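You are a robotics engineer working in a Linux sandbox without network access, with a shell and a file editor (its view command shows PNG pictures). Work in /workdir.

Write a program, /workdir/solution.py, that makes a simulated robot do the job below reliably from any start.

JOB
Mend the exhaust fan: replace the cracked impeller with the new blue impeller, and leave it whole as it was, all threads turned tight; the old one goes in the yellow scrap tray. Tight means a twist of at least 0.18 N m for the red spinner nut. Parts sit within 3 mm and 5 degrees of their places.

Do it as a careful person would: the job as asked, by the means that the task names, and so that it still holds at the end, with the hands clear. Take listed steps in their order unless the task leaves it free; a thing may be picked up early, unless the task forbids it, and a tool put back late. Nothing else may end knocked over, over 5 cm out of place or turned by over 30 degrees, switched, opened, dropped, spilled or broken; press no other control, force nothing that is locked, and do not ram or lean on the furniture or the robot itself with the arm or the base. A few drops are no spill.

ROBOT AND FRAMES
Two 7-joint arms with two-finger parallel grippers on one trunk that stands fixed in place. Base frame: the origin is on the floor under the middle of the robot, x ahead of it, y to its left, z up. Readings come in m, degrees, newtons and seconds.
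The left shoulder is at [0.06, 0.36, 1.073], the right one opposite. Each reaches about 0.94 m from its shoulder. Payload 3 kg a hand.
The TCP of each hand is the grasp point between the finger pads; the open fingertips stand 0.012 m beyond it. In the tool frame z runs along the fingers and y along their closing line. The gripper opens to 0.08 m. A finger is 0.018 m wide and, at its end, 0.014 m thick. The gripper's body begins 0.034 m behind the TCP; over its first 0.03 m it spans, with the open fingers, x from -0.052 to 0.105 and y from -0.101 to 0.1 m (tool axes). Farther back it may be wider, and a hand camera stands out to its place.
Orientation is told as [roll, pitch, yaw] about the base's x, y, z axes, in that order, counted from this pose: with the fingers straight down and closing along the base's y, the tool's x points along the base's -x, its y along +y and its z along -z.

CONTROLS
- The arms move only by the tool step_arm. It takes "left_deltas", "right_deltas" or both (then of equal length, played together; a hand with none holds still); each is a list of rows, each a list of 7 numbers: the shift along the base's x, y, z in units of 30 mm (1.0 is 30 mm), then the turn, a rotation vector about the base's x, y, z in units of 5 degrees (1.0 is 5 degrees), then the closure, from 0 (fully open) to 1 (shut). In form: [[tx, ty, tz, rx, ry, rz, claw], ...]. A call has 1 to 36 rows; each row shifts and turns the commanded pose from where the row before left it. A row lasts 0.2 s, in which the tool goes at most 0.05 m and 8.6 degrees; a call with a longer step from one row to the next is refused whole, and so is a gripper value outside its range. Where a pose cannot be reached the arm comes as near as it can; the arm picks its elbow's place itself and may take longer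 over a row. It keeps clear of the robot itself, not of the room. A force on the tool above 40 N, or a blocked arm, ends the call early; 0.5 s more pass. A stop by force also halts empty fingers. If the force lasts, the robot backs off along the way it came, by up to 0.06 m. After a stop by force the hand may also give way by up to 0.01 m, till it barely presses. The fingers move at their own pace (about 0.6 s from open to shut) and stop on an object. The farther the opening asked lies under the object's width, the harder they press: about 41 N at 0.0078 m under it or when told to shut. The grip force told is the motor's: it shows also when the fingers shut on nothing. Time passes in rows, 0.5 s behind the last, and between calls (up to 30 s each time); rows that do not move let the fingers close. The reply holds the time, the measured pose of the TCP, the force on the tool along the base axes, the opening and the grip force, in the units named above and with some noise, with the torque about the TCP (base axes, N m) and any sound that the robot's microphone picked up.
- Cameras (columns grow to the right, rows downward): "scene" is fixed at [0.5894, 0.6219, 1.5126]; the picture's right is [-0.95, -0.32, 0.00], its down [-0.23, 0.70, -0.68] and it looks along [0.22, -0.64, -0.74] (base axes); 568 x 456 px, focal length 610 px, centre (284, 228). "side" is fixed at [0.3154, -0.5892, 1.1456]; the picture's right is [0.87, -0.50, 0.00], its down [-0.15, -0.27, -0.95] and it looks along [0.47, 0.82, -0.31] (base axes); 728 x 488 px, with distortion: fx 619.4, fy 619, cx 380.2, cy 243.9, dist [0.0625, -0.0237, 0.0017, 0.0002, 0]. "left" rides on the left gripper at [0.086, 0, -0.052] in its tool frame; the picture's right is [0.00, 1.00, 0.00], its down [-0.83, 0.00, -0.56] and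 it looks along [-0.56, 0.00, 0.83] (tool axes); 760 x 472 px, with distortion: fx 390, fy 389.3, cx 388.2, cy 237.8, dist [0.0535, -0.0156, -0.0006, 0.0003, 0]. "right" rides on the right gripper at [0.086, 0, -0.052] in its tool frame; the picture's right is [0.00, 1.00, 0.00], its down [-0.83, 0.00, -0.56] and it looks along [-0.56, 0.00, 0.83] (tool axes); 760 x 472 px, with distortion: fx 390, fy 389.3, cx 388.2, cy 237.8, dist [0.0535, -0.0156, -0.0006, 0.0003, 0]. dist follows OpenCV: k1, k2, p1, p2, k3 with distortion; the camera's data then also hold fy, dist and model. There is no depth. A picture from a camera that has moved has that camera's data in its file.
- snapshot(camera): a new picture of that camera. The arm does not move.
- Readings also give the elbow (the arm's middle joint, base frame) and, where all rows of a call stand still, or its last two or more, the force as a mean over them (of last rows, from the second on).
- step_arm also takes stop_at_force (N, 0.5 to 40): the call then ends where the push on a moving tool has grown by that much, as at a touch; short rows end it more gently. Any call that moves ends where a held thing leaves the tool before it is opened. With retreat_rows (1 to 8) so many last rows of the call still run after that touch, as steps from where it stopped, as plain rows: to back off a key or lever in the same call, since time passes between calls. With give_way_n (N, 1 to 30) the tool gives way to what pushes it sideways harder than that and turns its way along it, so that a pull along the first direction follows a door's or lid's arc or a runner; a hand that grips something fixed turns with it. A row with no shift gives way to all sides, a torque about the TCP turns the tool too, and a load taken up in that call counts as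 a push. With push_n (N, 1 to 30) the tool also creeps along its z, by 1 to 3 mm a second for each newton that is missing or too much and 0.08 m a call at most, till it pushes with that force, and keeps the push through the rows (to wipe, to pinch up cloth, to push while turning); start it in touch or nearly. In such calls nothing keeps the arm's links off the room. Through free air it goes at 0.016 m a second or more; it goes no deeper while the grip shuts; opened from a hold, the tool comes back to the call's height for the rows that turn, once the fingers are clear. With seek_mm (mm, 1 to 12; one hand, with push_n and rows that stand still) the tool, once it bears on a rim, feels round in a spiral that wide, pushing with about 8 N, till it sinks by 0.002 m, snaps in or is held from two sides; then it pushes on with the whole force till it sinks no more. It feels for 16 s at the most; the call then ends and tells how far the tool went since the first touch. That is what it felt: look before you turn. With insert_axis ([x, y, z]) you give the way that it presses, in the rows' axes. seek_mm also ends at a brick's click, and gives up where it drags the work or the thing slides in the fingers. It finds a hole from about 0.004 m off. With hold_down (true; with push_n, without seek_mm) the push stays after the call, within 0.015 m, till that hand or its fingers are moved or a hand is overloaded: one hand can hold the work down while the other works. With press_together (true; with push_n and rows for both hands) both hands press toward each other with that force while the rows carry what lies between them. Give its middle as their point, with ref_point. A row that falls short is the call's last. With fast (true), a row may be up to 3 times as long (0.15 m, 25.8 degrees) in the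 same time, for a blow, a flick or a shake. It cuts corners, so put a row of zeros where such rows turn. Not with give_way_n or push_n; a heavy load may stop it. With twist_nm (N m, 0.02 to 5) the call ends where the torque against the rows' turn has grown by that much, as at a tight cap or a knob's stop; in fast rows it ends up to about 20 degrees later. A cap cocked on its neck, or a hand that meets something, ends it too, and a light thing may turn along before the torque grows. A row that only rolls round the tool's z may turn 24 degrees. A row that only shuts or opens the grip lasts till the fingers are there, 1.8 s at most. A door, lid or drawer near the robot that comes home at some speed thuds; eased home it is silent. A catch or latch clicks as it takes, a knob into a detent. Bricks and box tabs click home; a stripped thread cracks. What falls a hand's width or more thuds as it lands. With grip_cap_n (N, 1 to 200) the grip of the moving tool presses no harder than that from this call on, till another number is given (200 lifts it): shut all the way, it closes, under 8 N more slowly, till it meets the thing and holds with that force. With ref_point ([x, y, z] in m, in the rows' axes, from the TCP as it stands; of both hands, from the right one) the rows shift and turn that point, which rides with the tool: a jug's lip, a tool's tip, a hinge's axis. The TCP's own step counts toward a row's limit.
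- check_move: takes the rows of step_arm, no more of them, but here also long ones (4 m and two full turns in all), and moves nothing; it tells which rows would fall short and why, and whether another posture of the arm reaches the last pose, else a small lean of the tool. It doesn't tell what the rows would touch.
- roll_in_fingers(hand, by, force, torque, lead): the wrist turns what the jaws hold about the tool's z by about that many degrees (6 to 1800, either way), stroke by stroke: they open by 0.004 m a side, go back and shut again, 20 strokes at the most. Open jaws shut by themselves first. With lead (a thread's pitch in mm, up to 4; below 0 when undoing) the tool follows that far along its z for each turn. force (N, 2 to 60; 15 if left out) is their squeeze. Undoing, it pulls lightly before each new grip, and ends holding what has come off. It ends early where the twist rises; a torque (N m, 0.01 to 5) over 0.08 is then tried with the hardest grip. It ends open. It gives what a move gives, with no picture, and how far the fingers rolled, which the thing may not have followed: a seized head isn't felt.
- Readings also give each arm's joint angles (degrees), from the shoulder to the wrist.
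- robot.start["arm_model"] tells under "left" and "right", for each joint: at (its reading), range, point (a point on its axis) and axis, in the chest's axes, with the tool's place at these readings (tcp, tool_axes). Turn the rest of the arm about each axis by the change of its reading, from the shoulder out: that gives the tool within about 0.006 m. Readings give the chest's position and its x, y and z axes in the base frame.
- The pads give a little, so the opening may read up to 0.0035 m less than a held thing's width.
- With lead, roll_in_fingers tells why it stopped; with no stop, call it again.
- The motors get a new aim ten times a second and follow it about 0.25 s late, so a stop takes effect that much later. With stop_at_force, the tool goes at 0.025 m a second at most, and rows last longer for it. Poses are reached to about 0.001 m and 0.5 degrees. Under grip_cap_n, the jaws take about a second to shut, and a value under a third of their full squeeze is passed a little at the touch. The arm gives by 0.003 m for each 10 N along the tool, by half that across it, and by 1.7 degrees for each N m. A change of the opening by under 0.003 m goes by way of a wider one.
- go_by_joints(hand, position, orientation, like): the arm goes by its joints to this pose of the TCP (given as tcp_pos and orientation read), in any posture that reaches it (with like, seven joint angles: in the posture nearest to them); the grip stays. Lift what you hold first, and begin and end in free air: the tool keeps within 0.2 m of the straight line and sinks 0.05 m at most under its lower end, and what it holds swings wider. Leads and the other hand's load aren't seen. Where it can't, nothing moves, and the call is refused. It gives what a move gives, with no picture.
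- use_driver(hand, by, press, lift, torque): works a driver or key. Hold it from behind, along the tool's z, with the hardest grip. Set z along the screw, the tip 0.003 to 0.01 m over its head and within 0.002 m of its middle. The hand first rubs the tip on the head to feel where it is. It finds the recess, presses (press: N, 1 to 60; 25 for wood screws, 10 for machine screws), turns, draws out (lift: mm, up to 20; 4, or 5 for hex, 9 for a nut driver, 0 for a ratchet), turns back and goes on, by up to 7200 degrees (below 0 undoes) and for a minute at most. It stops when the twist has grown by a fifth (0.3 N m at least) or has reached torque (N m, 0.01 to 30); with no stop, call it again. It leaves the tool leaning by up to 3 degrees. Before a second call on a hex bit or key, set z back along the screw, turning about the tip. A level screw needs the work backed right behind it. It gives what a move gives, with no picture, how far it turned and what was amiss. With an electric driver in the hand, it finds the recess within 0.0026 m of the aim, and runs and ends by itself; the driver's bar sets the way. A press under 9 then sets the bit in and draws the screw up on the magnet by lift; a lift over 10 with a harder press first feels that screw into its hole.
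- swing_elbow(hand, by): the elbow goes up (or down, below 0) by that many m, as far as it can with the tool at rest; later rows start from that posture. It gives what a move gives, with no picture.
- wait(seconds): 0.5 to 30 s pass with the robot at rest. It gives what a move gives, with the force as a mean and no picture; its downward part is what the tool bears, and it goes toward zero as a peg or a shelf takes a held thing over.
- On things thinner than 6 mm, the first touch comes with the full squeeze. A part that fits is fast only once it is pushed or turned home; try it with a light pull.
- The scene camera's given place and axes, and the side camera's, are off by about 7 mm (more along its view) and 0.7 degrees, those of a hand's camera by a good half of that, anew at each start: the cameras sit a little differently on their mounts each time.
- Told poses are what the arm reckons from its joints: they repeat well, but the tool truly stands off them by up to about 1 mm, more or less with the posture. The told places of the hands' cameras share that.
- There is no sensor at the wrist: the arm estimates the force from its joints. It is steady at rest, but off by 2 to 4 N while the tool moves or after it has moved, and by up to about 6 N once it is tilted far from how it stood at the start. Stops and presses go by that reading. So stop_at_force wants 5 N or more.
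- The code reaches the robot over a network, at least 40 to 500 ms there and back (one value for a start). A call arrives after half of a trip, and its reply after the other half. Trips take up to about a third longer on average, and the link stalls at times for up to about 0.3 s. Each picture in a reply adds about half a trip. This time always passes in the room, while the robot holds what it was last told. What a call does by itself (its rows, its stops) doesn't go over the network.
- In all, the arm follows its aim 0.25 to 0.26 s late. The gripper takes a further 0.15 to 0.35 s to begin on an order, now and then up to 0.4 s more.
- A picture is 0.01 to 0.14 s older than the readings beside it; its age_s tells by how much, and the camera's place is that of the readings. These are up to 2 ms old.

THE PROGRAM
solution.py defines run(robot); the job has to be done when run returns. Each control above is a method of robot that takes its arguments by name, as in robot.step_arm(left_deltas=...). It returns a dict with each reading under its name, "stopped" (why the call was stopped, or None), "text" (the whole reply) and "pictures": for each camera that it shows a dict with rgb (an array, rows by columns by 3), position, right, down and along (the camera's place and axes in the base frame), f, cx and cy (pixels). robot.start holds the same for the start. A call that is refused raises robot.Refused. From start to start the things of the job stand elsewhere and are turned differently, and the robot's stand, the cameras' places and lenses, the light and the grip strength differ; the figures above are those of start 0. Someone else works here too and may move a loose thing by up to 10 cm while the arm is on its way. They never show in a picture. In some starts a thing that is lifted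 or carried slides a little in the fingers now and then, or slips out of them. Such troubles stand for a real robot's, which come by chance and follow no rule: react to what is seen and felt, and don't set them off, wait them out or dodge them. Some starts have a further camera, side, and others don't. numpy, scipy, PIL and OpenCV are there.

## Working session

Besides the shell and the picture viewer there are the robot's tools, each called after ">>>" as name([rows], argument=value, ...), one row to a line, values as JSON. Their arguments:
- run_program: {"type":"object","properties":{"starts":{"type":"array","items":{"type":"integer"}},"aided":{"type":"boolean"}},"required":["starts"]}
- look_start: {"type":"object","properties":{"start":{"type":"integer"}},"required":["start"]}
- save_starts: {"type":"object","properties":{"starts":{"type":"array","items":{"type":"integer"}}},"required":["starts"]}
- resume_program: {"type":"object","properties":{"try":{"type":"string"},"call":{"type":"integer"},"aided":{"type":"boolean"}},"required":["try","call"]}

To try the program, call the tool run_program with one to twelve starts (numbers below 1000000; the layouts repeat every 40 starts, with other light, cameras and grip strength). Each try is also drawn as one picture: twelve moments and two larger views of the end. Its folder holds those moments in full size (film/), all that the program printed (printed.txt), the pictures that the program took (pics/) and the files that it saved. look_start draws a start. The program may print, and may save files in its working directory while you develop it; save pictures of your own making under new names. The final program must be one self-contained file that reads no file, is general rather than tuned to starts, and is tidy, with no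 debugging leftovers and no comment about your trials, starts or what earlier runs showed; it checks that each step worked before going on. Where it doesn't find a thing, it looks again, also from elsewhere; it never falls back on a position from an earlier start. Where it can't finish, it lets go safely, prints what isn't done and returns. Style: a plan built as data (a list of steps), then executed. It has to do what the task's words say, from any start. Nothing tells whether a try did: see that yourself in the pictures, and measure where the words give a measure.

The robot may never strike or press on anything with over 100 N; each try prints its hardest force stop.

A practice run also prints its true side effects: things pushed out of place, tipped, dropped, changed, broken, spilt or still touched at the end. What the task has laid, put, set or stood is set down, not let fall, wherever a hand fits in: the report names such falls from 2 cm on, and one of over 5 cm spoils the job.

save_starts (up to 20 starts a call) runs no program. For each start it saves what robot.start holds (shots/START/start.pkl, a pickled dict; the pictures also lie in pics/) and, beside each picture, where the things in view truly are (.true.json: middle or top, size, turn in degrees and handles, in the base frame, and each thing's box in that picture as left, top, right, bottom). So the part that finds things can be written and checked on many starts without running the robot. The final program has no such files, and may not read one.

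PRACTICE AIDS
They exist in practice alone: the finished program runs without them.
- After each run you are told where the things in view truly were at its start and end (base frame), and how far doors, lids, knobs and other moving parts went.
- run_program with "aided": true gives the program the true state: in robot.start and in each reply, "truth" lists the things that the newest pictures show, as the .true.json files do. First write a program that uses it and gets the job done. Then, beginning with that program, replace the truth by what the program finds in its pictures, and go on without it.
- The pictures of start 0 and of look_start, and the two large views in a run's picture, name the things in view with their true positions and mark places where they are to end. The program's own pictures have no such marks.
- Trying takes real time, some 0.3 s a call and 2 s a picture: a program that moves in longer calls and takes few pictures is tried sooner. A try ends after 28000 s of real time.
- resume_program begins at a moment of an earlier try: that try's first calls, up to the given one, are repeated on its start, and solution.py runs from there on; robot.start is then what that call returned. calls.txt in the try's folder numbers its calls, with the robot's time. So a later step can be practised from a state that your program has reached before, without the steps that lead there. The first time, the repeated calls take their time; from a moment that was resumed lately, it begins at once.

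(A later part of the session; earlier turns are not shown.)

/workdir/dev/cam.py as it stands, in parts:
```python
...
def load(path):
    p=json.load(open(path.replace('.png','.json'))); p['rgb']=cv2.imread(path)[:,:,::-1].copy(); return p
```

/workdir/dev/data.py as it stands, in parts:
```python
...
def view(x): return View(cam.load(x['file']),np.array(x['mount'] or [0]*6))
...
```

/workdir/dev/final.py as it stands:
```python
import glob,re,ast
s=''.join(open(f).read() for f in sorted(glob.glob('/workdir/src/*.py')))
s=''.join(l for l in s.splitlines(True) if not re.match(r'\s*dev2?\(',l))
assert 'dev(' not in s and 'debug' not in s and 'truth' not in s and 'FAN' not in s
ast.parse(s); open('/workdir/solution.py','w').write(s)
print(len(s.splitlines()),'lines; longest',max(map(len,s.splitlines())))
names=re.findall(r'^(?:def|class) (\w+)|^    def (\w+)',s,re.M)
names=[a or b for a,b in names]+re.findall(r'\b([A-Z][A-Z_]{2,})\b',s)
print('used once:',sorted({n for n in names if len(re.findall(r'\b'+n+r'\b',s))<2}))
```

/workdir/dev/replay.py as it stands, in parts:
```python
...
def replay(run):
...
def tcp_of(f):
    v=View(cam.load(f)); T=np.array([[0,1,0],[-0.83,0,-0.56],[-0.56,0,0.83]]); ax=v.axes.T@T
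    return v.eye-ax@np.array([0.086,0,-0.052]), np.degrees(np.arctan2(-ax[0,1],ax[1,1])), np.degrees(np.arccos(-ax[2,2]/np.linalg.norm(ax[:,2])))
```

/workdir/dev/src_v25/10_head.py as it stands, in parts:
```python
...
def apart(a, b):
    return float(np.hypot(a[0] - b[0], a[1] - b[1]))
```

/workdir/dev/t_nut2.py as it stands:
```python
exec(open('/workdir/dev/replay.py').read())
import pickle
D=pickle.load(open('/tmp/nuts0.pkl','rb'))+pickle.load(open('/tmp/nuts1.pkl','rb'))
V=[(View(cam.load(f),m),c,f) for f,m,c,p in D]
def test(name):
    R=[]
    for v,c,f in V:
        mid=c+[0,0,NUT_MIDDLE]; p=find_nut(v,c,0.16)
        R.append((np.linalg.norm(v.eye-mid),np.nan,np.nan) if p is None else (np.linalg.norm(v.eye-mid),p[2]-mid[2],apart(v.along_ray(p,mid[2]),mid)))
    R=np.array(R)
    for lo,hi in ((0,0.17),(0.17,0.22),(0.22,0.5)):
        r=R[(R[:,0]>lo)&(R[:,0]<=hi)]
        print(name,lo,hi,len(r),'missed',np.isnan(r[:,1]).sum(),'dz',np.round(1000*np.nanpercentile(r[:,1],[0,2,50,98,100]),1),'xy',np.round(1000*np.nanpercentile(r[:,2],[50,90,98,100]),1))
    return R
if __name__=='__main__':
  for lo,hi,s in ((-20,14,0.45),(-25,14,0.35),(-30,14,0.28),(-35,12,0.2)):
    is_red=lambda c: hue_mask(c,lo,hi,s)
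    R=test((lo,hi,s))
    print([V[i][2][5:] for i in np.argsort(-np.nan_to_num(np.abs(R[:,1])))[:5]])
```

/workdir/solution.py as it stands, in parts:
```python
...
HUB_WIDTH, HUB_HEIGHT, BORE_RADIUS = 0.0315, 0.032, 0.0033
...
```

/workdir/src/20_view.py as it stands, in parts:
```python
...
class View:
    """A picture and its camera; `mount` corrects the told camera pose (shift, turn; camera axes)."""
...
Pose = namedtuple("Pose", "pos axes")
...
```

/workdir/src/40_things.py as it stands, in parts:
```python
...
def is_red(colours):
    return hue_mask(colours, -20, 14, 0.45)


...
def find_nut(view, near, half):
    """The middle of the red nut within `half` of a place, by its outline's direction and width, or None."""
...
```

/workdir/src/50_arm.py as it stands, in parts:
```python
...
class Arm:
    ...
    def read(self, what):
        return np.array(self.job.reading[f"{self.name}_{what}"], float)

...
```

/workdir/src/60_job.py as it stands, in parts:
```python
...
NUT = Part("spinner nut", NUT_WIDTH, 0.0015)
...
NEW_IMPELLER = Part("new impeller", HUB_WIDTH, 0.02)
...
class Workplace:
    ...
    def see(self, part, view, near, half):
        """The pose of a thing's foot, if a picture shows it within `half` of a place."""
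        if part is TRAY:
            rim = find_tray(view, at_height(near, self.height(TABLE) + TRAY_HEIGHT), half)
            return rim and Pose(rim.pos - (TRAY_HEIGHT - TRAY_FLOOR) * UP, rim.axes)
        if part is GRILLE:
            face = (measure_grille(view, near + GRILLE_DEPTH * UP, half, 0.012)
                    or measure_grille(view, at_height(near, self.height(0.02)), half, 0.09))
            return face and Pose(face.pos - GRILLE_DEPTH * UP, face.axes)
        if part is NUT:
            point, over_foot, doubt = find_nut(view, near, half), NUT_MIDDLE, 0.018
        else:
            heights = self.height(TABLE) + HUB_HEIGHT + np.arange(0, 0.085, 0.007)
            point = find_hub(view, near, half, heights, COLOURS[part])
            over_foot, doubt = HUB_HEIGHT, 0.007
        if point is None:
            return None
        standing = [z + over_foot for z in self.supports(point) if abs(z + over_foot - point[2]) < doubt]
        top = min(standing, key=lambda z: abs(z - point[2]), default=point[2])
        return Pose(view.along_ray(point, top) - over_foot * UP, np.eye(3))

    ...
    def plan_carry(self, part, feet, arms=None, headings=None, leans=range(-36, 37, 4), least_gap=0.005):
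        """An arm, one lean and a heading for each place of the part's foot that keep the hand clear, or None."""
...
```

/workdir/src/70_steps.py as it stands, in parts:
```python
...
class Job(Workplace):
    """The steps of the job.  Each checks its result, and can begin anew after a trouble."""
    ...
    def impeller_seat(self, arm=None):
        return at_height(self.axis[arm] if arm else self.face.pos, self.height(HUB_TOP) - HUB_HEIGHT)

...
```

View /workdir/z2.png

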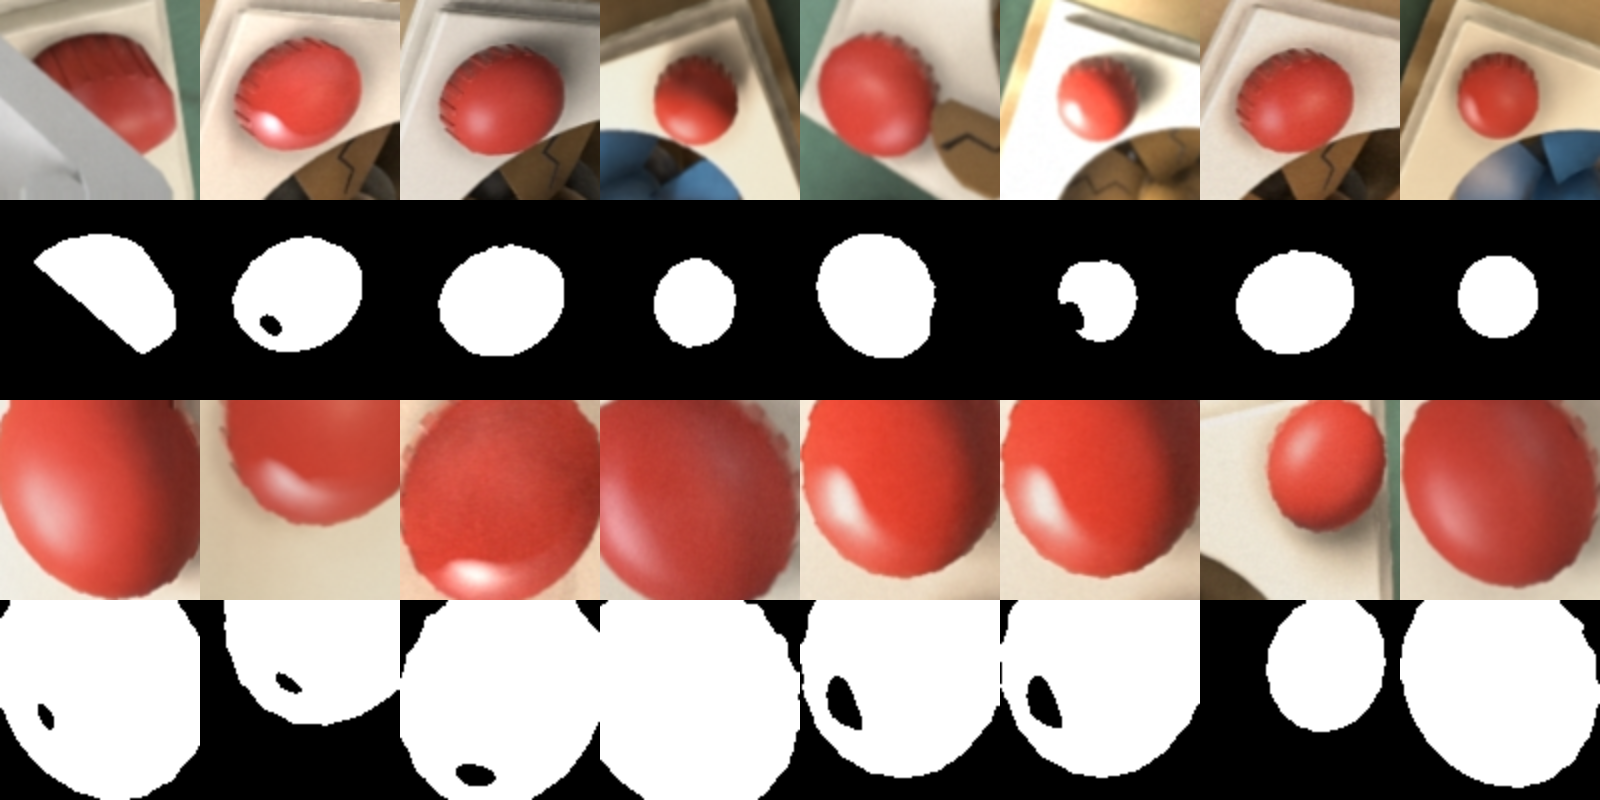

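```bash
cd /workdir && sed -i 's/return hue_mask(colours, -20, 14, 0.45)/return hue_mask(colours, -26, 14, 0.33)/' src/40_things.py && sed -i 's/find_nut(view, near, half), NUT_MIDDLE, 0.018/find_nut(view, near, half), NUT_MIDDLE, 0.028/' src/60_job.py && grep -n "0.33)\|NUT_MIDDLE, 0.028" src/*.py && cat > dev/t_nut4.py <<'EOF'
__name__='x'
exec(open('/workdir/dev/t_nut2.py').read())
R=test('new')
bad=0
for (f,m,c,p),(v,_,_) in zip(D,V):
    if '/025' in f or '/026' in f: continue
    class Rb: start={}
    j=Job(Rb); j.face=Pose(*p); s=j.see(NUT,v,c,0.16)
    if s and np.linalg.norm(s.pos-c)>0.004: print(f,s.pos-c); bad+=1
print('bad',bad)
# false finds: anything reported away from the fan in any hand picture
runs={f.split('/pics')[0]:p for f,m,c,p in D}
n=0
for run,p in runs.items():
    face=Pose(*p)
    for f in sorted(glob.glob(run+'/pics/*_left.png')+glob.glob(run+'/pics/*_right.png')):
        v=View(cam.load(f)); n+=1
        for off in ([0.02,0.16,-0.09],[0.02,-0.16,-0.09],[-0.06,0,-0.09]):
            q=find_nut(v,face.pos+off,0.16)
            if q is not None and apart(q,face.pos)>0.1: print('far',f,q-face.pos); break
print(n)
EOF
python dev/t_nut4.py
```

```text
src/40_things.py:9:    return hue_mask(colours, -26, 14, 0.33)
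src/60_job.py:81:            point, over_foot, doubt = find_nut(view, near, half), NUT_MIDDLE, 0.028
new 0 0.17 97 missed 16 dz [-2.  -1.3  2.2  5.6  5.7] xy [ 1.   2.2  6.3 11.1]
new 0.17 0.22 39 missed 1 dz [1.9 2.1 5.4 8.2 8.8] xy [ 4.2  9.6 10.2 10.3]
new 0.22 0.5 342 missed 0 dz [-19.4  -7.    3.1   8.   10.8] xy [ 1.5  7.7 10.9 11. ]
runs/028_start48/pics/111_right.png [-0.0036 -0.0031  0.    ]
bad 1
1917
```

```bash
cd /workdir && for r in runs/03[01]_*; do echo $r $(grep -c snapshot $r/calls.txt) $(ls $r/pics | grep png | grep -v ^000 | sed 's/.png//; s/_left/l/; s/_right/r/' | tr '\n' ' '); done
```

```text
runs/030_start264419 26 004r 007r 009r 013l 016l 018l 025l 028l 030l 041l 049l 088l 091r 103r 108r 112l 116l 129l 133l 146l 148l 151l 200l 203l 212l 220l
runs/030_start430452 26 004r 007r 009r 014l 016l 019l 026l 028l 030l 042l 051l 094l 098r 110r 116r 119l 123l 137l 139l 142l 188l 191l 203l 206l 215l 224l
runs/030_start453960 24 004r 007r 009r 014l 016l 019l 026l 029l 031l 042l 050l 092l 095r 107r 112r 116l 119l 135l 137l 141l 190l 193l 203l 211l
runs/030_start483009 24 004l 007l 009l 014r 017r 020r 028l 030l 033l 045l 054l 095r 098r 111r 117r 121l 124l 138l 141r 145r 196l 199l 208l 217l
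runs/030_start499392 24 004l 007l 010l 014r 017r 019r 028l 030l 033l 044l 052l 095r 097r 108r 114r 117l 122r 136r 138r 141r 190l 193l 203l 212l
runs/030_start608490 24 004r 007r 010r 014l 017l 020l 027l 029l 032l 044l 053l 092l 096r 108r 114r 117l 121l 136l 138l 141l 188l 191l 200l 210l
runs/030_start778428 27 004l 007l 010l 014r 017r 020r 029l 031l 034l 045l 054l 099r 102r 113r 119r 122l 127r 140r 142r 145r 194l 197l 208l 214l 217l 225l 235l
runs/030_start792670 26 004l 007l 009l 014r 016r 019r 028l 030l 032l 044l 053l 100r 102r 115r 121r 124l 128l 140l 144r 147r 196l 199l 212l 215l 225l 233l
runs/030_start881460 26 004l 008l 011l 015r 018r 021r 029l 031l 034l 045l 054l 097r 099r 110r 116r 119l 124r 137r 139r 142r 191l 194l 205l 208l 218l 225l
runs/030_start931804 24 004r 007r 009r 013l 016l 018l 025l 028l 030l 041l 049l 090l 093r 106r 111r 115l 118l 133l 135l 138l 187l 190l 200l 208l
runs/031_start104123 24 004r 007r 009r 013l 016l 018l 025l 028l 030l 041l 049l 088l 091r 104r 109r 113l 116l 130l 132l 135l 186l 189l 199l 207l
runs/031_start194384 24 004l 007l 009l 013r 016r 019r 027l 029l 032l 043l 051l 091r 094r 105r 111r 114l 118l 130l 134r 137r 187l 190l 199l 208l
runs/031_start202177 36 004l 007l 009l 013r 016r 018r 026l 028l 031l 043l 052l 097r 100r 114r 118r 131r 134r 152r 155r 168r 171r 176r 178r 191r 196r 200l 203l 215l 219r 223l 237r 240r 291l 294l 303l 312l
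runs/031_start23198 24 004l 007l 009l 013r 016r 019r 027l 029l 031l 043l 052l 094r 097r 108r 114r 117l 121l 136l 139r 142r 191l 194l 203l 210l
runs/031_start246662 24 004l 006l 009l 013r 016r 018r 026l 028l 031l 044l 053l 095r 097r 109r 115r 118l 123r 137r 139r 142r 191l 194l 205l 214l
runs/031_start371654 24 004r 007r 009r 014l 017l 020l 027l 029l 032l 046l 055l 095l 098r 112r 117r 121l 124l 138l 140l 143l 195l 198l 207l 214l
runs/031_start668066 24 004l 007l 010l 014r 017r 019r 028l 030l 033l 044l 052l 097r 099r 111r 117r 120l 125r 138r 140r 143r 192l 195l 205l 214l
runs/031_start847973 24 004r 007r 010r 014l 016l 019l 026l 028l 030l 041l 049l 091l 094r 106r 111r 115l 118l 131l 133l 136l 194l 197l 206l 214l
runs/031_start930639 24 004l 007l 009l 014r 017r 020r 028l 031l 033l 044l 053l 097r 099r 110r 116r 119l 124r 137r 139r 142r 190l 193l 202l 209l
runs/031_start953627 24 004r 007r 010r 014l 017l 020l 027l 030l 032l 043l 052l 093l 097r 109r 114r 118l 122l 136l 139l 142l 189l 192l 201l 211l
```

```bash
cd /workdir && cat > dev/t_264.py <<'EOF'
exec(open('/workdir/dev/replay.py').read())
run='runs/030_start264419'
j=replay(run)
ims=[]
for n in (112,116,129,133,146):
    f=f'{run}/pics/{n:03d}_left.png'
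    v=View(cam.load(f),j.left.mount); print(n,tcp_of(f))
    s=j.see(NEW_IMPELLER,v,np.array([0.785,0.2,0.74]),0.16); print('   ',s and s.pos)
    ims.append(cv2.resize(v.rgb[:,:,::-1],None,fx=0.66,fy=0.66))
ims.append(ims[0]*0)
cv2.imwrite('z2.png',np.vstack([np.hstack(ims[:3]),np.hstack(ims[3:])]))
c=j.plan_carry(NEW_IMPELLER,[np.array([0.7875,0.203,0.74]),j.impeller_seat()]); print(c)
EOF
python dev/t_264.py
```

```text
face [0.7354 0.0106 0.8325]
parking [0.0425 0.653  0.047 ] 0.028499998 bench [-0.061   0.2705  0.047 ]
112 (array([0.716 , 0.181 , 0.9735]), np.float64(-15.059743920202092), np.float64(0.29674032434841285))
    [0.7803 0.2038 0.748 ]
116 (array([0.7789, 0.2034, 0.8517]), np.float64(87.53567296275851), np.float64(0.21499575324846582))
    [0.7858 0.204  0.74  ]
129 (array([0.6166, 0.1773, 0.9731]), np.float64(-17.871926475229838), np.float64(0.3479454924451656))
    [0.6561 0.1642 0.74  ]
133 (array([0.6559, 0.1638, 0.8436]), np.float64(-38.194244847422496), np.float64(0.5315291077432488))
    [0.6562 0.165  0.74  ]
146 (array([0.7346, 0.0104, 0.8771]), np.float64(-27.079249476259513), np.float64(0.8083232165524713))
    None
Carry(arm=<__main__.Arm object at 0x7f5d0860b380>, lean=0, headings=(67.82190171088988, -27.352350719130772), over_foot=np.float64(0.032))
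```

View /workdir/z2.png

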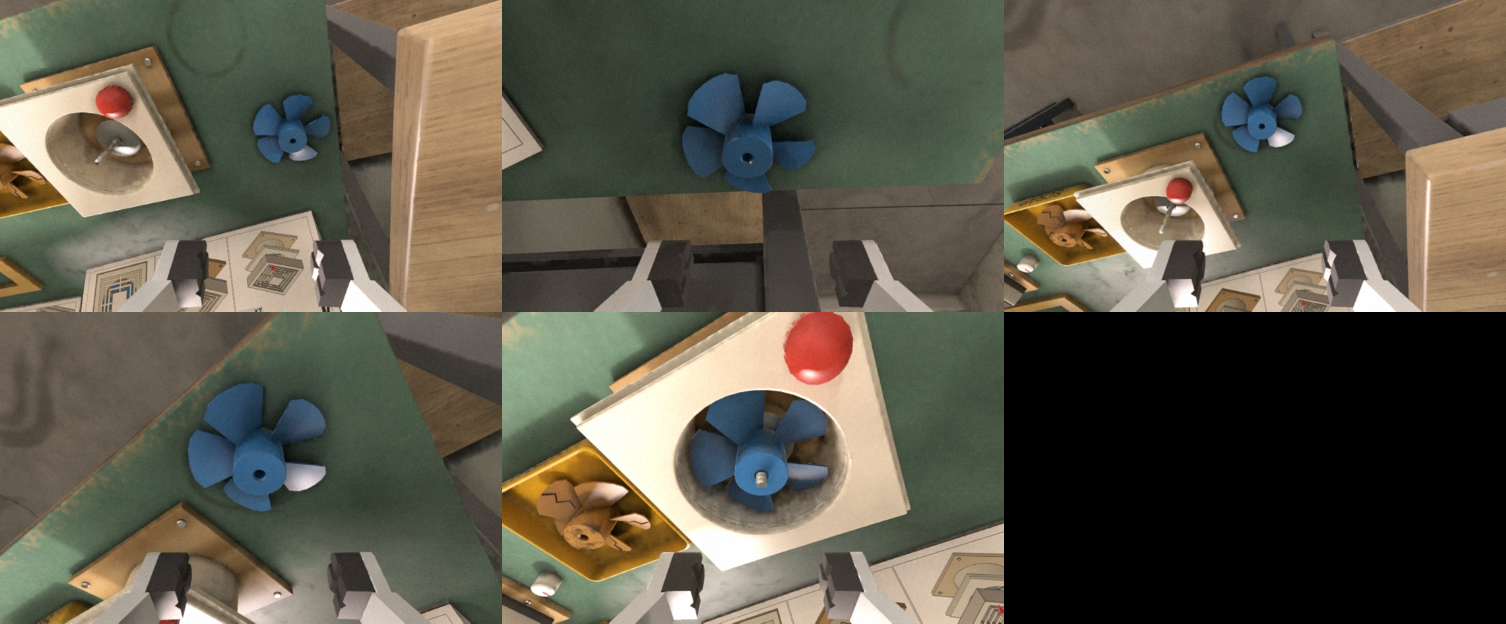

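```bash
cd /workdir && python - <<'EOF'
p='src/60_job.py'; s=open(p).read()
old="            over_foot, doubt = HUB_HEIGHT, 0.007\n"
assert old in s
s=s.replace(old,"            over_foot, doubt = HUB_HEIGHT, 0.002 + 0.03 * np.linalg.norm(near - view.eye)\n")
open(p,'w').write(s)
EOF
python dev/t_264.py | sed -n 3,10p; python dev/final.py; cp solution.py dev/final_v32.py; sed -n '/def see(/,/def search(/p' solution.py
```

```text
112 (array([0.716 , 0.181 , 0.9735]), np.float64(-15.059743920202092), np.float64(0.29674032434841285))
    [0.7852 0.2038 0.74  ]
116 (array([0.7789, 0.2034, 0.8517]), np.float64(87.53567296275851), np.float64(0.21499575324846582))
    [0.7858 0.204  0.74  ]
129 (array([0.6166, 0.1773, 0.9731]), np.float64(-17.871926475229838), np.float64(0.3479454924451656))
    [0.6561 0.1642 0.74  ]
133 (array([0.6559, 0.1638, 0.8436]), np.float64(-38.194244847422496), np.float64(0.5315291077432488))
    [0.6562 0.165  0.74  ]
1278 lines; longest 119
used once: ['BORDER_REPLICATE', 'CHAIN_APPROX_NONE', 'DIST_C', 'INTER_AREA', 'INTER_LINEAR', 'MORPH_CLOSE', 'RETR_EXTERNAL', 'run']
    def see(self, part, view, near, half):
        """The pose of a thing's foot, if a picture shows it within `half` of a place."""
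        if part is TRAY:
            rim = find_tray(view, at_height(near, self.height(TABLE) + TRAY_HEIGHT), half)
            return rim and Pose(rim.pos - (TRAY_HEIGHT - TRAY_FLOOR) * UP, rim.axes)
        if part is GRILLE:
            face = (measure_grille(view, near + GRILLE_DEPTH * UP, half, 0.012)
                    or measure_grille(view, at_height(near, self.height(0.02)), half, 0.09))
            return face and Pose(face.pos - GRILLE_DEPTH * UP, face.axes)
        if part is NUT:
            point, over_foot, doubt = find_nut(view, near, half), NUT_MIDDLE, 0.028
        else:
            heights = self.height(TABLE) + HUB_HEIGHT + np.arange(0, 0.085, 0.007)
            point = find_hub(view, near, half, heights, COLOURS[part])
            over_foot, doubt = HUB_HEIGHT, 0.002 + 0.03 * np.linalg.norm(near - view.eye)
        if point is None:
            return None
        standing = [z + over_foot for z in self.supports(point) if abs(z + over_foot - point[2]) < doubt]
        top = min(standing, key=lambda z: abs(z - point[2]), default=point[2])
        return Pose(view.along_ray(point, top) - over_foot * UP, np.eye(3))

    def search(self, part, places, arm=None):
```

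>>> run_program(starts=[695498,362356,475595,15557,597408,798887,641161,158433,518055,265709])

```text
start 695498: the program ran to its end; ended at 460 s after 182 calls; force stops 0; side effects: none; picture: runs/032_start695498/film.png
truly, at the start (base frame, m): new blue impeller middle [0.749, 0.185, 0.756], turned -166.0 degrees; red spinner nut middle [0.685, 0.01, 0.815], turned -90.0 degrees; white grille middle [0.685, 0.01, 0.822], turned -90.0 degrees; cracked impeller middle [0.685, 0.008, 0.79], turned -90.0 degrees; scrap top [0.695, -0.165, 0.744], turned -90.0 degrees; kitchen scale tare button middle [0.724, 0.415, 0.899], slid to -0.0 (shut 0.0, open 0.002); kitchen scale middle [0.81, 0.47, 0.889], turned -90.0 degrees; white outlet module middle [0.64, -0.33, 0.754], turned -90.0 degrees; yellow scrap tray middle [0.695, -0.165, 0.752], turned -90.0 degrees; white switch module middle [0.64, -0.399, 0.756], turned -90.0 degrees; black fuse module middle [0.64, -0.456, 0.758], turned -90.0 degrees; speed knob middle [0.75, -0.305, 0.749], turned -90.0 degrees
truly, at the end (base frame, m): new blue impeller middle [0.685, 0.012, 0.79], turned 97.0 degrees; red spinner nut middle [0.685, 0.01, 0.815], turned 88.0 degrees; white grille middle [0.685, 0.01, 0.822], turned -90.0 degrees; cracked impeller middle [0.695, -0.167, 0.76], turned -16.0 degrees; scrap top [0.695, -0.165, 0.744], turned -90.0 degrees; kitchen scale tare button middle [0.724, 0.415, 0.899], slid to -0.0 (shut 0.0, open 0.002); white switch module middle [0.64, -0.399, 0.756], turned -90.0 degrees; white outlet module middle [0.64, -0.33, 0.754], turned -90.0 degrees; black fuse module middle [0.64, -0.456, 0.758], turned -90.0 degrees; white switch module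 middle [0.64, -0.513, 0.756], turned -90.0 degrees; kitchen scale middle [0.81, 0.47, 0.889], turned -90.0 degrees; grey regulator module middle [0.64, -0.582, 0.759], turned -90.0 degrees; speed knob middle [0.75, -0.305, 0.749], turned -90.0 degrees
truly, parts that move: kitchen scale tare button slides from 0 (shut) to 2 (open) mm: -0 at the start, -0 to -0 on the way, -0 at the end; right test bench drawer slides from 0 (shut) to 385 (open) mm: 0 at the start, 0 to 0 on the way, 0 at the end; tester power switch slides from 0 (shut) to 18 (open) mm: 0 at the start, 0 to 0 on the way, 0 at the end; red test button slides from 0 (shut) to 4 (open) mm: -0 at the start, -0 to -0 on the way, -0 at the end; tester needle turns from 0 (shut) to 95 (open) degrees: 0 at the start, 0 to 0 on the way, 0 at the end; heat knob turns from 0 (shut) to 270 (open) degrees: 0 at the start, 0 to 0 on the way, 0 at the end
Could not fit the new impeller: the new impeller is no longer where it was seen.
The nut held against a twist of 0.21 N m.
The fan is mended.

start 362356: the program ran to its end; ended at 443 s after 176 calls; force stops 0; side effects: none; picture: runs/032_start362356/film.png
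truly, at the start (base frame, m): new blue impeller middle [0.649, 0.113, 0.756], turned -118.0 degrees; red spinner nut middle [0.685, -0.04, 0.815], turned -90.0 degrees; white grille middle [0.685, -0.04, 0.822], turned -90.0 degrees; cracked impeller middle [0.685, -0.042, 0.79], turned -90.0 degrees; scrap top [0.695, -0.215, 0.744], turned -90.0 degrees; kitchen scale tare button middle [0.724, 0.365, 0.899], slid to -0.0 (shut 0.0, open 0.002); kitchen scale middle [0.81, 0.42, 0.889], turned -90.0 degrees; white outlet module middle [0.64, -0.38, 0.754], turned -90.0 degrees; yellow scrap tray middle [0.695, -0.215, 0.752], turned -90.0 degrees; white switch module middle [0.64, -0.449, 0.756], turned -90.0 degrees; speed knob middle [0.75, -0.355, 0.749], turned -90.0 degrees; black fuse module middle [0.64, -0.506, 0.758], turned -90.0 degrees; white switch module middle [0.64, -0.563, 0.756], turned -90.0 degrees; grey regulator module middle [0.64, -0.632, 0.759], turned -90.0 degrees
truly, at the end (base frame, m): new blue impeller middle [0.683, -0.041, 0.79], turned -159.0 degrees; red spinner nut middle [0.685, -0.04, 0.815], turned 86.0 degrees; white grille middle [0.685, -0.04, 0.822], turned -90.0 degrees; cracked impeller middle [0.696, -0.214, 0.76], turned -46.0 degrees; scrap top [0.695, -0.215, 0.744], turned -90.0 degrees; kitchen scale tare button middle [0.724, 0.365, 0.899], slid to -0.0 (shut 0.0, open 0.002); white outlet module middle [0.64, -0.38, 0.754], turned -90.0 degrees; white switch module middle [0.64, -0.449, 0.756], turned -90.0 degrees; black fuse module middle [0.64, -0.506, 0.758], turned -90.0 degrees; kitchen scale middle [0.81, 0.42, 0.889], turned -90.0 degrees; white switch module middle [0.64, -0.563, 0.756], turned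 -90.0 degrees; yellow scrap tray middle [0.695, -0.215, 0.752], turned -90.0 degrees; speed knob middle [0.75, -0.355, 0.749], turned -90.0 degrees
truly, parts that move: kitchen scale tare button slides from 0 (shut) to 2 (open) mm: -0 at the start, -0 to -0 on the way, -0 at the end; red test button slides from 0 (shut) to 4 (open) mm: -0 at the start, -0 to -0 on the way, -0 at the end; right test bench drawer slides from 0 (shut) to 385 (open) mm: 0 at the start, 0 to 0 on the way, 0 at the end; tester power switch slides from 0 (shut) to 18 (open) mm: 0 at the start, 0 to 0 on the way, 0 at the end; tester needle turns from 0 (shut) to 95 (open) degrees: 0 at the start, 0 to 0 on the way, 0 at the end; heat knob turns from 0 (shut) to 270 (open) degrees: 0 at the start, 0 to 0 on the way, 0 at the end
The nut held against a twist of 0.21 N m.
The fan is mended.

start 475595: the program ran to its end; ended at 475 s after 175 calls; force stops 0; side effects: none; picture: runs/032_start475595/film.png
truly, at the start (base frame, m): new blue impeller middle [0.683, 0.069, 0.756], turned 85.0 degrees; red spinner nut middle [0.735, -0.09, 0.815], turned -90.0 degrees; white grille middle [0.735, -0.09, 0.822], turned -90.0 degrees; cracked impeller middle [0.735, -0.092, 0.79], turned -90.0 degrees; scrap top [0.745, -0.265, 0.744], turned -90.0 degrees; kitchen scale tare button middle [0.774, 0.315, 0.899], slid to -0.0 (shut 0.0, open 0.002); white outlet module middle [0.69, -0.43, 0.754], turned -90.0 degrees; yellow scrap tray middle [0.745, -0.265, 0.752], turned -90.0 degrees; white switch module middle [0.69, -0.499, 0.756], turned -90.0 degrees; black fuse module middle [0.69, -0.556, 0.758], turned -90.0 degrees; speed knob middle [0.8, -0.405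, 0.749], turned -90.0 degrees; kitchen scale middle [0.86, 0.37, 0.889], turned -90.0 degrees; white switch module middle [0.69, -0.613, 0.756], turned -90.0 degrees
truly, at the end (base frame, m): new blue impeller middle [0.736, -0.088, 0.79], turned 42.0 degrees; red spinner nut middle [0.735, -0.09, 0.815], turned 87.0 degrees; white grille middle [0.735, -0.09, 0.822], turned -90.0 degrees; cracked impeller middle [0.743, -0.265, 0.76], turned -48.0 degrees; scrap top [0.745, -0.265, 0.744], turned -90.0 degrees; kitchen scale tare button middle [0.774, 0.315, 0.899], slid to -0.0 (shut 0.0, open 0.002); white outlet module middle [0.69, -0.43, 0.754], turned -90.0 degrees; white switch module middle [0.69, -0.499, 0.756], turned -90.0 degrees; black fuse module middle [0.69, -0.556, 0.758], turned -90.0 degrees; kitchen scale middle [0.86, 0.37, 0.889], turned -90.0 degrees
truly, parts that move: kitchen scale tare button slides from 0 (shut) to 2 (open) mm: -0 at the start, -0 to -0 on the way, -0 at the end; right test bench drawer slides from 0 (shut) to 385 (open) mm: 0 at the start, 0 to 0 on the way, 0 at the end; red test button slides from 0 (shut) to 4 (open) mm: -0 at the start, -0 to -0 on the way, -0 at the end; tester power switch slides from 0 (shut) to 18 (open) mm: 0 at the start, 0 to 0 on the way, 0 at the end; tester needle turns from 0 (shut) to 95 (open) degrees: 0 at the start, 0 to 0 on the way, 0 at the end; heat knob turns from 0 (shut) to 270 (open) degrees: 0 at the start, 0 to 0 on the way, 0 at the end
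The nut held against a twist of 0.21 N m.
The fan is mended.

start 15557: the program ran to its end; ended at 486 s after 171 calls; force stops 0; side effects: none; picture: runs/032_start15557/film.png
truly, at the start (base frame, m): new blue impeller middle [0.657, 0.168, 0.756], turned 112.0 degrees; red spinner nut middle [0.685, 0.01, 0.815], turned -90.0 degrees; white grille middle [0.685, 0.01, 0.822], turned -90.0 degrees; cracked impeller middle [0.685, 0.008, 0.79], turned -90.0 degrees; scrap top [0.695, -0.165, 0.744], turned -90.0 degrees; kitchen scale tare button middle [0.724, 0.415, 0.899], slid to -0.0 (shut 0.0, open 0.002); white outlet module middle [0.64, -0.33, 0.754], turned -90.0 degrees; white switch module middle [0.64, -0.399, 0.756], turned -90.0 degrees; black fuse module middle [0.64, -0.456, 0.758], turned -90.0 degrees; yellow scrap tray middle [0.695, -0.165, 0.752], turned -90.0 degrees; speed knob middle [0.75, -0.305, 0.749], turned -90.0 degrees
truly, at the end (base frame, m): new blue impeller middle [0.683, 0.012, 0.79], turned 141.0 degrees; red spinner nut middle [0.685, 0.01, 0.815], turned 86.0 degrees; white grille middle [0.685, 0.01, 0.822], turned -90.0 degrees; cracked impeller middle [0.697, -0.166, 0.76], turned -7.0 degrees; scrap top [0.695, -0.165, 0.744], turned -90.0 degrees; kitchen scale tare button middle [0.724, 0.415, 0.899], slid to -0.0 (shut 0.0, open 0.002); white switch module middle [0.64, -0.399, 0.756], turned -90.0 degrees; white outlet module middle [0.64, -0.33, 0.754], turned -90.0 degrees; black fuse module middle [0.64, -0.456, 0.758], turned -90.0 degrees; white switch module middle [0.64, -0.513, 0.756], turned -90.0 degrees; kitchen scale middle [0.81, 0.47, 0.889], turned -90.0 degrees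; grey regulator module middle [0.64, -0.582, 0.759], turned -90.0 degrees; speed knob middle [0.75, -0.305, 0.749], turned -90.0 degrees
truly, parts that move: kitchen scale tare button slides from 0 (shut) to 2 (open) mm: -0 at the start, -0 to -0 on the way, -0 at the end; right test bench drawer slides from 0 (shut) to 385 (open) mm: 0 at the start, 0 to 0 on the way, 0 at the end; red test button slides from 0 (shut) to 4 (open) mm: -0 at the start, -0 to -0 on the way, -0 at the end; tester power switch slides from 0 (shut) to 18 (open) mm: 0 at the start, 0 to 0 on the way, 0 at the end; tester needle turns from 0 (shut) to 95 (open) degrees: 0 at the start, 0 to 0 on the way, 0 at the end
The nut held against a twist of 0.21 N m.
The fan is mended.

start 597408: the program ran to its end; ended at 514 s after 190 calls; force stops 0; side effects: none; picture: runs/032_start597408/film.png
truly, at the start (base frame, m): new blue impeller middle [0.851, 0.042, 0.756], turned -103.0 degrees; red spinner nut middle [0.685, -0.14, 0.815], turned -90.0 degrees; white grille middle [0.685, -0.14, 0.822], turned -90.0 degrees; cracked impeller middle [0.685, -0.142, 0.79], turned -90.0 degrees; scrap top [0.695, -0.315, 0.744], turned -90.0 degrees; yellow scrap tray middle [0.695, -0.315, 0.752], turned -90.0 degrees; white outlet module middle [0.64, -0.48, 0.754], turned -90.0 degrees; white switch module middle [0.64, -0.549, 0.756], turned -90.0 degrees
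truly, at the end (base frame, m): new blue impeller middle [0.686, -0.142, 0.79], turned -74.0 degrees; red spinner nut middle [0.685, -0.14, 0.815], turned 83.0 degrees; white grille middle [0.685, -0.14, 0.822], turned -90.0 degrees; cracked impeller middle [0.696, -0.316, 0.76], turned -37.0 degrees; scrap top [0.695, -0.315, 0.744], turned -90.0 degrees; kitchen scale tare button middle [0.724, 0.265, 0.899], slid to -0.0 (shut 0.0, open 0.002); white outlet module middle [0.64, -0.48, 0.754], turned -90.0 degrees; kitchen scale middle [0.81, 0.32, 0.889], turned -90.0 degrees; yellow scrap tray middle [0.695, -0.315, 0.752], turned -90.0 degrees; white switch module middle [0.64, -0.549, 0.756], turned -90.0 degrees; black fuse module middle [0.64, -0.606, 0.758], turned -90.0 degrees
truly, parts that move: kitchen scale tare button slides from 0 (shut) to 2 (open) mm: -0 at the start, -0 to -0 on the way, -0 at the end; red test button slides from 0 (shut) to 4 (open) mm: -0 at the start, -0 to -0 on the way, -0 at the end; right test bench drawer slides from 0 (shut) to 385 (open) mm: 0 at the start, 0 to 0 on the way, 0 at the end; tester power switch slides from 0 (shut) to 18 (open) mm: 0 at the start, 0 to 0 on the way, 0 at the end; tester needle turns from 0 (shut) to 95 (open) degrees: 0 at the start, 0 to 0 on the way, 0 at the end
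The nut held against a twist of 0.21 N m.
The fan is mended.

start 798887: the program ran to its end; ended at 516 s after 181 calls; force stops 0; side effects: none; picture: runs/032_start798887/film.png
truly, at the start (base frame, m): new blue impeller middle [0.719, 0.201, 0.756], turned 142.0 degrees; red spinner nut middle [0.685, 0.06, 0.815], turned -90.0 degrees; white grille middle [0.685, 0.06, 0.822], turned -90.0 degrees; cracked impeller middle [0.685, 0.058, 0.79], turned -90.0 degrees; scrap top [0.695, -0.115, 0.744], turned -90.0 degrees; white outlet module middle [0.64, -0.28, 0.754], turned -90.0 degrees; white switch module middle [0.64, -0.349, 0.756], turned -90.0 degrees; kitchen scale tare button middle [0.724, 0.465, 0.899], slid to -0.0 (shut 0.0, open 0.002); yellow scrap tray middle [0.695, -0.115, 0.752], turned -90.0 degrees; black fuse module middle [0.64, -0.406, 0.758], turned -90.0 degrees; speed knob middle [0.75, -0.255, 0.749], turned -90.0 degrees; white switch module middle [0.64, -0.463, 0.756], turned -90.0 degrees
truly, at the end (base frame, m): new blue impeller middle [0.685, 0.062, 0.79], turned 86.0 degrees; red spinner nut middle [0.685, 0.06, 0.815], turned 90.0 degrees; white grille middle [0.685, 0.06, 0.822], turned -90.0 degrees; cracked impeller middle [0.695, -0.114, 0.76], turned -17.0 degrees; scrap top [0.695, -0.115, 0.744], turned -90.0 degrees; kitchen scale tare button middle [0.724, 0.465, 0.899], slid to -0.0 (shut 0.0, open 0.002); white switch module middle [0.64, -0.349, 0.756], turned -90.0 degrees; black fuse module middle [0.64, -0.406, 0.758], turned -90.0 degrees; white outlet module middle [0.64, -0.28, 0.754], turned -90.0 degrees; white switch module middle [0.64, -0.463, 0.756], turned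 -90.0 degrees; grey regulator module middle [0.64, -0.532, 0.759], turned -90.0 degrees; kitchen scale middle [0.81, 0.52, 0.889], turned -90.0 degrees
truly, parts that move: kitchen scale tare button slides from 0 (shut) to 2 (open) mm: -0 at the start, -0 to -0 on the way, -0 at the end; right test bench drawer slides from 0 (shut) to 385 (open) mm: 0 at the start, 0 to 0 on the way, 0 at the end; red test button slides from 0 (shut) to 4 (open) mm: -0 at the start, -0 to -0 on the way, -0 at the end; tester power switch slides from 0 (shut) to 18 (open) mm: 0 at the start, 0 to 0 on the way, 0 at the end; tester needle turns from 0 (shut) to 95 (open) degrees: 0 at the start, 0 to 0 on the way, 0 at the end
Could not fit the new impeller: the new impeller is no longer where it was seen.
The nut held against a twist of 0.21 N m.
The fan is mended.

start 641161: the program ran to its end; ended at 445 s after 176 calls; force stops 0; side effects: none; picture: runs/032_start641161/film.png
truly, at the start (base frame, m): new blue impeller middle [0.73, 0.132, 0.756], turned 144.0 degrees; red spinner nut middle [0.685, -0.04, 0.815], turned -90.0 degrees; white grille middle [0.685, -0.04, 0.822], turned -90.0 degrees; cracked impeller middle [0.685, -0.042, 0.79], turned -90.0 degrees; scrap top [0.695, -0.215, 0.744], turned -90.0 degrees; kitchen scale tare button middle [0.724, 0.365, 0.899], slid to -0.0 (shut 0.0, open 0.002); kitchen scale middle [0.81, 0.42, 0.889], turned -90.0 degrees; white outlet module middle [0.64, -0.38, 0.754], turned -90.0 degrees; white switch module middle [0.64, -0.449, 0.756], turned -90.0 degrees; black fuse module middle [0.64, -0.506, 0.758], turned -90.0 degrees; yellow scrap tray middle [0.695, -0.215, 0.752], turned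 -90.0 degrees; speed knob middle [0.75, -0.355, 0.749], turned -90.0 degrees; white switch module middle [0.64, -0.563, 0.756], turned -90.0 degrees
truly, at the end (base frame, m): new blue impeller middle [0.684, -0.038, 0.79], turned 110.0 degrees; red spinner nut middle [0.685, -0.04, 0.815], turned 81.0 degrees; white grille middle [0.685, -0.04, 0.822], turned -90.0 degrees; cracked impeller middle [0.692, -0.215, 0.76], turned -45.0 degrees; scrap top [0.695, -0.215, 0.744], turned -90.0 degrees; white outlet module middle [0.64, -0.38, 0.754], turned -90.0 degrees; white switch module middle [0.64, -0.449, 0.756], turned -90.0 degrees; black fuse module middle [0.64, -0.506, 0.758], turned -90.0 degrees; kitchen scale middle [0.81, 0.42, 0.889], turned -90.0 degrees; white switch module middle [0.64, -0.563, 0.756], turned -90.0 degrees; yellow scrap tray middle [0.695, -0.215, 0.752], turned -90.0 degrees; speed knob middle [0.75, -0.355, 0.749], turned -90.0 degrees
truly, parts that move: kitchen scale tare button slides from 0 (shut) to 2 (open) mm: -0 at the start, -0 to -0 on the way, -0 at the end; red test button slides from 0 (shut) to 4 (open) mm: -0 at the start, -0 to -0 on the way, -0 at the end; right test bench drawer slides from 0 (shut) to 385 (open) mm: 0 at the start, 0 to 0 on the way, 0 at the end; tester power switch slides from 0 (shut) to 18 (open) mm: 0 at the start, 0 to 0 on the way, 0 at the end; tester needle turns from 0 (shut) to 95 (open) degrees: 0 at the start, 0 to 0 on the way, 0 at the end
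The nut held against a twist of 0.21 N m.
The fan is mended.

start 158433: the program ran to its end; ended at 519 s after 181 calls; force stops 0; side effects: none; picture: runs/032_start158433/film.png
truly, at the start (base frame, m): new blue impeller middle [0.628, 0.227, 0.756], turned 28.0 degrees; red spinner nut middle [0.685, 0.06, 0.815], turned -90.0 degrees; white grille middle [0.685, 0.06, 0.822], turned -90.0 degrees; cracked impeller middle [0.685, 0.058, 0.79], turned -90.0 degrees; scrap top [0.695, -0.115, 0.744], turned -90.0 degrees; kitchen scale tare button middle [0.724, 0.465, 0.899], slid to -0.0 (shut 0.0, open 0.002); kitchen scale middle [0.81, 0.52, 0.889], turned -90.0 degrees; white outlet module middle [0.64, -0.28, 0.754], turned -90.0 degrees; yellow scrap tray middle [0.695, -0.115, 0.752], turned -90.0 degrees; white switch module middle [0.64, -0.349, 0.756], turned -90.0 degrees; speed knob middle [0.75, -0.255, 0.749], turned -90.0 degrees; black fuse module middle [0.64, -0.406, 0.758], turned -90.0 degrees
truly, at the end (base frame, m): new blue impeller middle [0.686, 0.062, 0.79], turned 55.0 degrees; red spinner nut middle [0.685, 0.06, 0.815], turned 84.0 degrees; white grille middle [0.685, 0.06, 0.822], turned -90.0 degrees; cracked impeller middle [0.695, -0.115, 0.76], turned -15.0 degrees; scrap top [0.695, -0.115, 0.744], turned -90.0 degrees; kitchen scale tare button middle [0.724, 0.465, 0.899], slid to -0.0 (shut 0.0, open 0.002); white switch module middle [0.64, -0.349, 0.756], turned -90.0 degrees; black fuse module middle [0.64, -0.406, 0.758], turned -90.0 degrees; white outlet module middle [0.64, -0.28, 0.754], turned -90.0 degrees; white switch module middle [0.64, -0.463, 0.756], turned -90.0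 degrees; grey regulator module middle [0.64, -0.532, 0.759], turned -90.0 degrees; kitchen scale middle [0.81, 0.52, 0.889], turned -90.0 degrees
truly, parts that move: kitchen scale tare button slides from 0 (shut) to 2 (open) mm: -0 at the start, -0 to -0 on the way, -0 at the end; right test bench drawer slides from 0 (shut) to 385 (open) mm: 0 at the start, 0 to 0 on the way, 0 at the end; red test button slides from 0 (shut) to 4 (open) mm: -0 at the start, -0 to -0 on the way, -0 at the end; tester power switch slides from 0 (shut) to 18 (open) mm: 0 at the start, 0 to 0 on the way, 0 at the end; tester needle turns from 0 (shut) to 95 (open) degrees: 0 at the start, 0 to 0 on the way, 0 at the end
The nut held against a twist of 0.21 N m.
The fan is mended.

start 518055: the program ran to its end; ended at 502 s after 174 calls; force stops 0; side effects: none; picture: runs/032_start518055/film.png
truly, at the start (base frame, m): new blue impeller middle [0.648, 0.084, 0.756], turned 170.0 degrees; red spinner nut middle [0.685, -0.04, 0.815], turned -90.0 degrees; white grille middle [0.685, -0.04, 0.822], turned -90.0 degrees; cracked impeller middle [0.685, -0.042, 0.79], turned -90.0 degrees; scrap top [0.695, -0.215, 0.744], turned -90.0 degrees; kitchen scale tare button middle [0.724, 0.365, 0.899], slid to -0.0 (shut 0.0, open 0.002); kitchen scale middle [0.81, 0.42, 0.889], turned -90.0 degrees; yellow scrap tray middle [0.695, -0.215, 0.752], turned -90.0 degrees; white outlet module middle [0.64, -0.38, 0.754], turned -90.0 degrees; white switch module middle [0.64, -0.449, 0.756], turned -90.0 degrees; speed knob middle [0.75, -0.355, 0.749], turned -90.0 degrees
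truly, at the end (base frame, m): new blue impeller middle [0.684, -0.038, 0.79], turned 107.0 degrees; red spinner nut middle [0.685, -0.04, 0.815], turned 84.0 degrees; white grille middle [0.685, -0.04, 0.822], turned -90.0 degrees; cracked impeller middle [0.695, -0.215, 0.76], turned -48.0 degrees; scrap top [0.695, -0.215, 0.744], turned -90.0 degrees; white outlet module middle [0.64, -0.38, 0.754], turned -90.0 degrees; white switch module middle [0.64, -0.449, 0.756], turned -90.0 degrees; black fuse module middle [0.64, -0.506, 0.758], turned -90.0 degrees; kitchen scale middle [0.81, 0.42, 0.889], turned -90.0 degrees; white switch module middle [0.64, -0.563, 0.756], turned -90.0 degrees; yellow scrap tray middle [0.695, -0.215, 0.752], turned -90.0 degrees; speed knob middle [0.75, -0.355, 0.749], turned -90.0 degrees
truly, parts that move: kitchen scale tare button slides from 0 (shut) to 2 (open) mm: -0 at the start, -0 to -0 on the way, -0 at the end; red test button slides from 0 (shut) to 4 (open) mm: -0 at the start, -0 to -0 on the way, -0 at the end; right test bench drawer slides from 0 (shut) to 385 (open) mm: 0 at the start, 0 to 0 on the way, 0 at the end; tester power switch slides from 0 (shut) to 18 (open) mm: 0 at the start, 0 to 0 on the way, 0 at the end; tester needle turns from 0 (shut) to 95 (open) degrees: 0 at the start, 0 to 0 on the way, 0 at the end; heat knob turns from 0 (shut) to 270 (open) degrees: 0 at the start, 0 to 0 on the way, 0 at the end
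The nut held against a twist of 0.21 N m.
The fan is mended.

start 265709: the program ran to its end; ended at 437 s after 172 calls; force stops 0; side effects: none; picture: runs/032_start265709/film.png
truly, at the start (base frame, m): new blue impeller middle [0.731, 0.214, 0.756], turned -24.0 degrees; red spinner nut middle [0.785, 0.06, 0.815], turned -90.0 degrees; white grille middle [0.785, 0.06, 0.822], turned -90.0 degrees; cracked impeller middle [0.785, 0.058, 0.79], turned -90.0 degrees; scrap top [0.795, -0.115, 0.744], turned -90.0 degrees; kitchen scale tare button middle [0.824, 0.465, 0.899], slid to -0.0 (shut 0.0, open 0.002); white outlet module middle [0.74, -0.28, 0.754], turned -90.0 degrees; kitchen scale middle [0.91, 0.52, 0.889], turned -90.0 degrees; white switch module middle [0.74, -0.349, 0.756], turned -90.0 degrees; yellow scrap tray middle [0.795, -0.115, 0.752], turned -90.0 degrees; black fuse module middle [0.74, -0.406, 0.758], turned -90.0 degrees; speed knob middle [0.85, -0.255, 0.749], turned -90.0 degrees; white switch module middle [0.74, -0.463, 0.756], turned -90.0 degrees
truly, at the end (base frame, m): new blue impeller middle [0.787, 0.06, 0.79], turned 6.0 degrees; red spinner nut middle [0.785, 0.06, 0.815], turned 91.0 degrees; white grille middle [0.785, 0.06, 0.822], turned -90.0 degrees; cracked impeller middle [0.794, -0.115, 0.76], turned -76.0 degrees; scrap top [0.795, -0.115, 0.744], turned -90.0 degrees; kitchen scale tare button middle [0.824, 0.465, 0.899], slid to -0.0 (shut 0.0, open 0.002); white switch module middle [0.74, -0.349, 0.756], turned -90.0 degrees; black fuse module middle [0.74, -0.406, 0.758], turned -90.0 degrees; white outlet module middle [0.74, -0.28, 0.754], turned -90.0 degrees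; white switch module middle [0.74, -0.463, 0.756], turned -90.0 degrees
truly, parts that move: kitchen scale tare button slides from 0 (shut) to 2 (open) mm: -0 at the start, -0 to -0 on the way, -0 at the end; red test button slides from 0 (shut) to 4 (open) mm: -0 at the start, -0 to -0 on the way, -0 at the end; right test bench drawer slides from 0 (shut) to 385 (open) mm: 0 at the start, 0 to 0 on the way, 0 at the end; tester power switch slides from 0 (shut) to 18 (open) mm: 0 at the start, 0 to 0 on the way, 0 at the end; tester needle turns from 0 (shut) to 95 (open) degrees: 0 at the start, 0 to 0 on the way, 0 at the end; heat knob turns from 0 (shut) to 270 (open) degrees: 0 at the start, 0 to 0 on the way, 0 at the end
The nut held against a twist of 0.21 N m.
The fan is mended.
```

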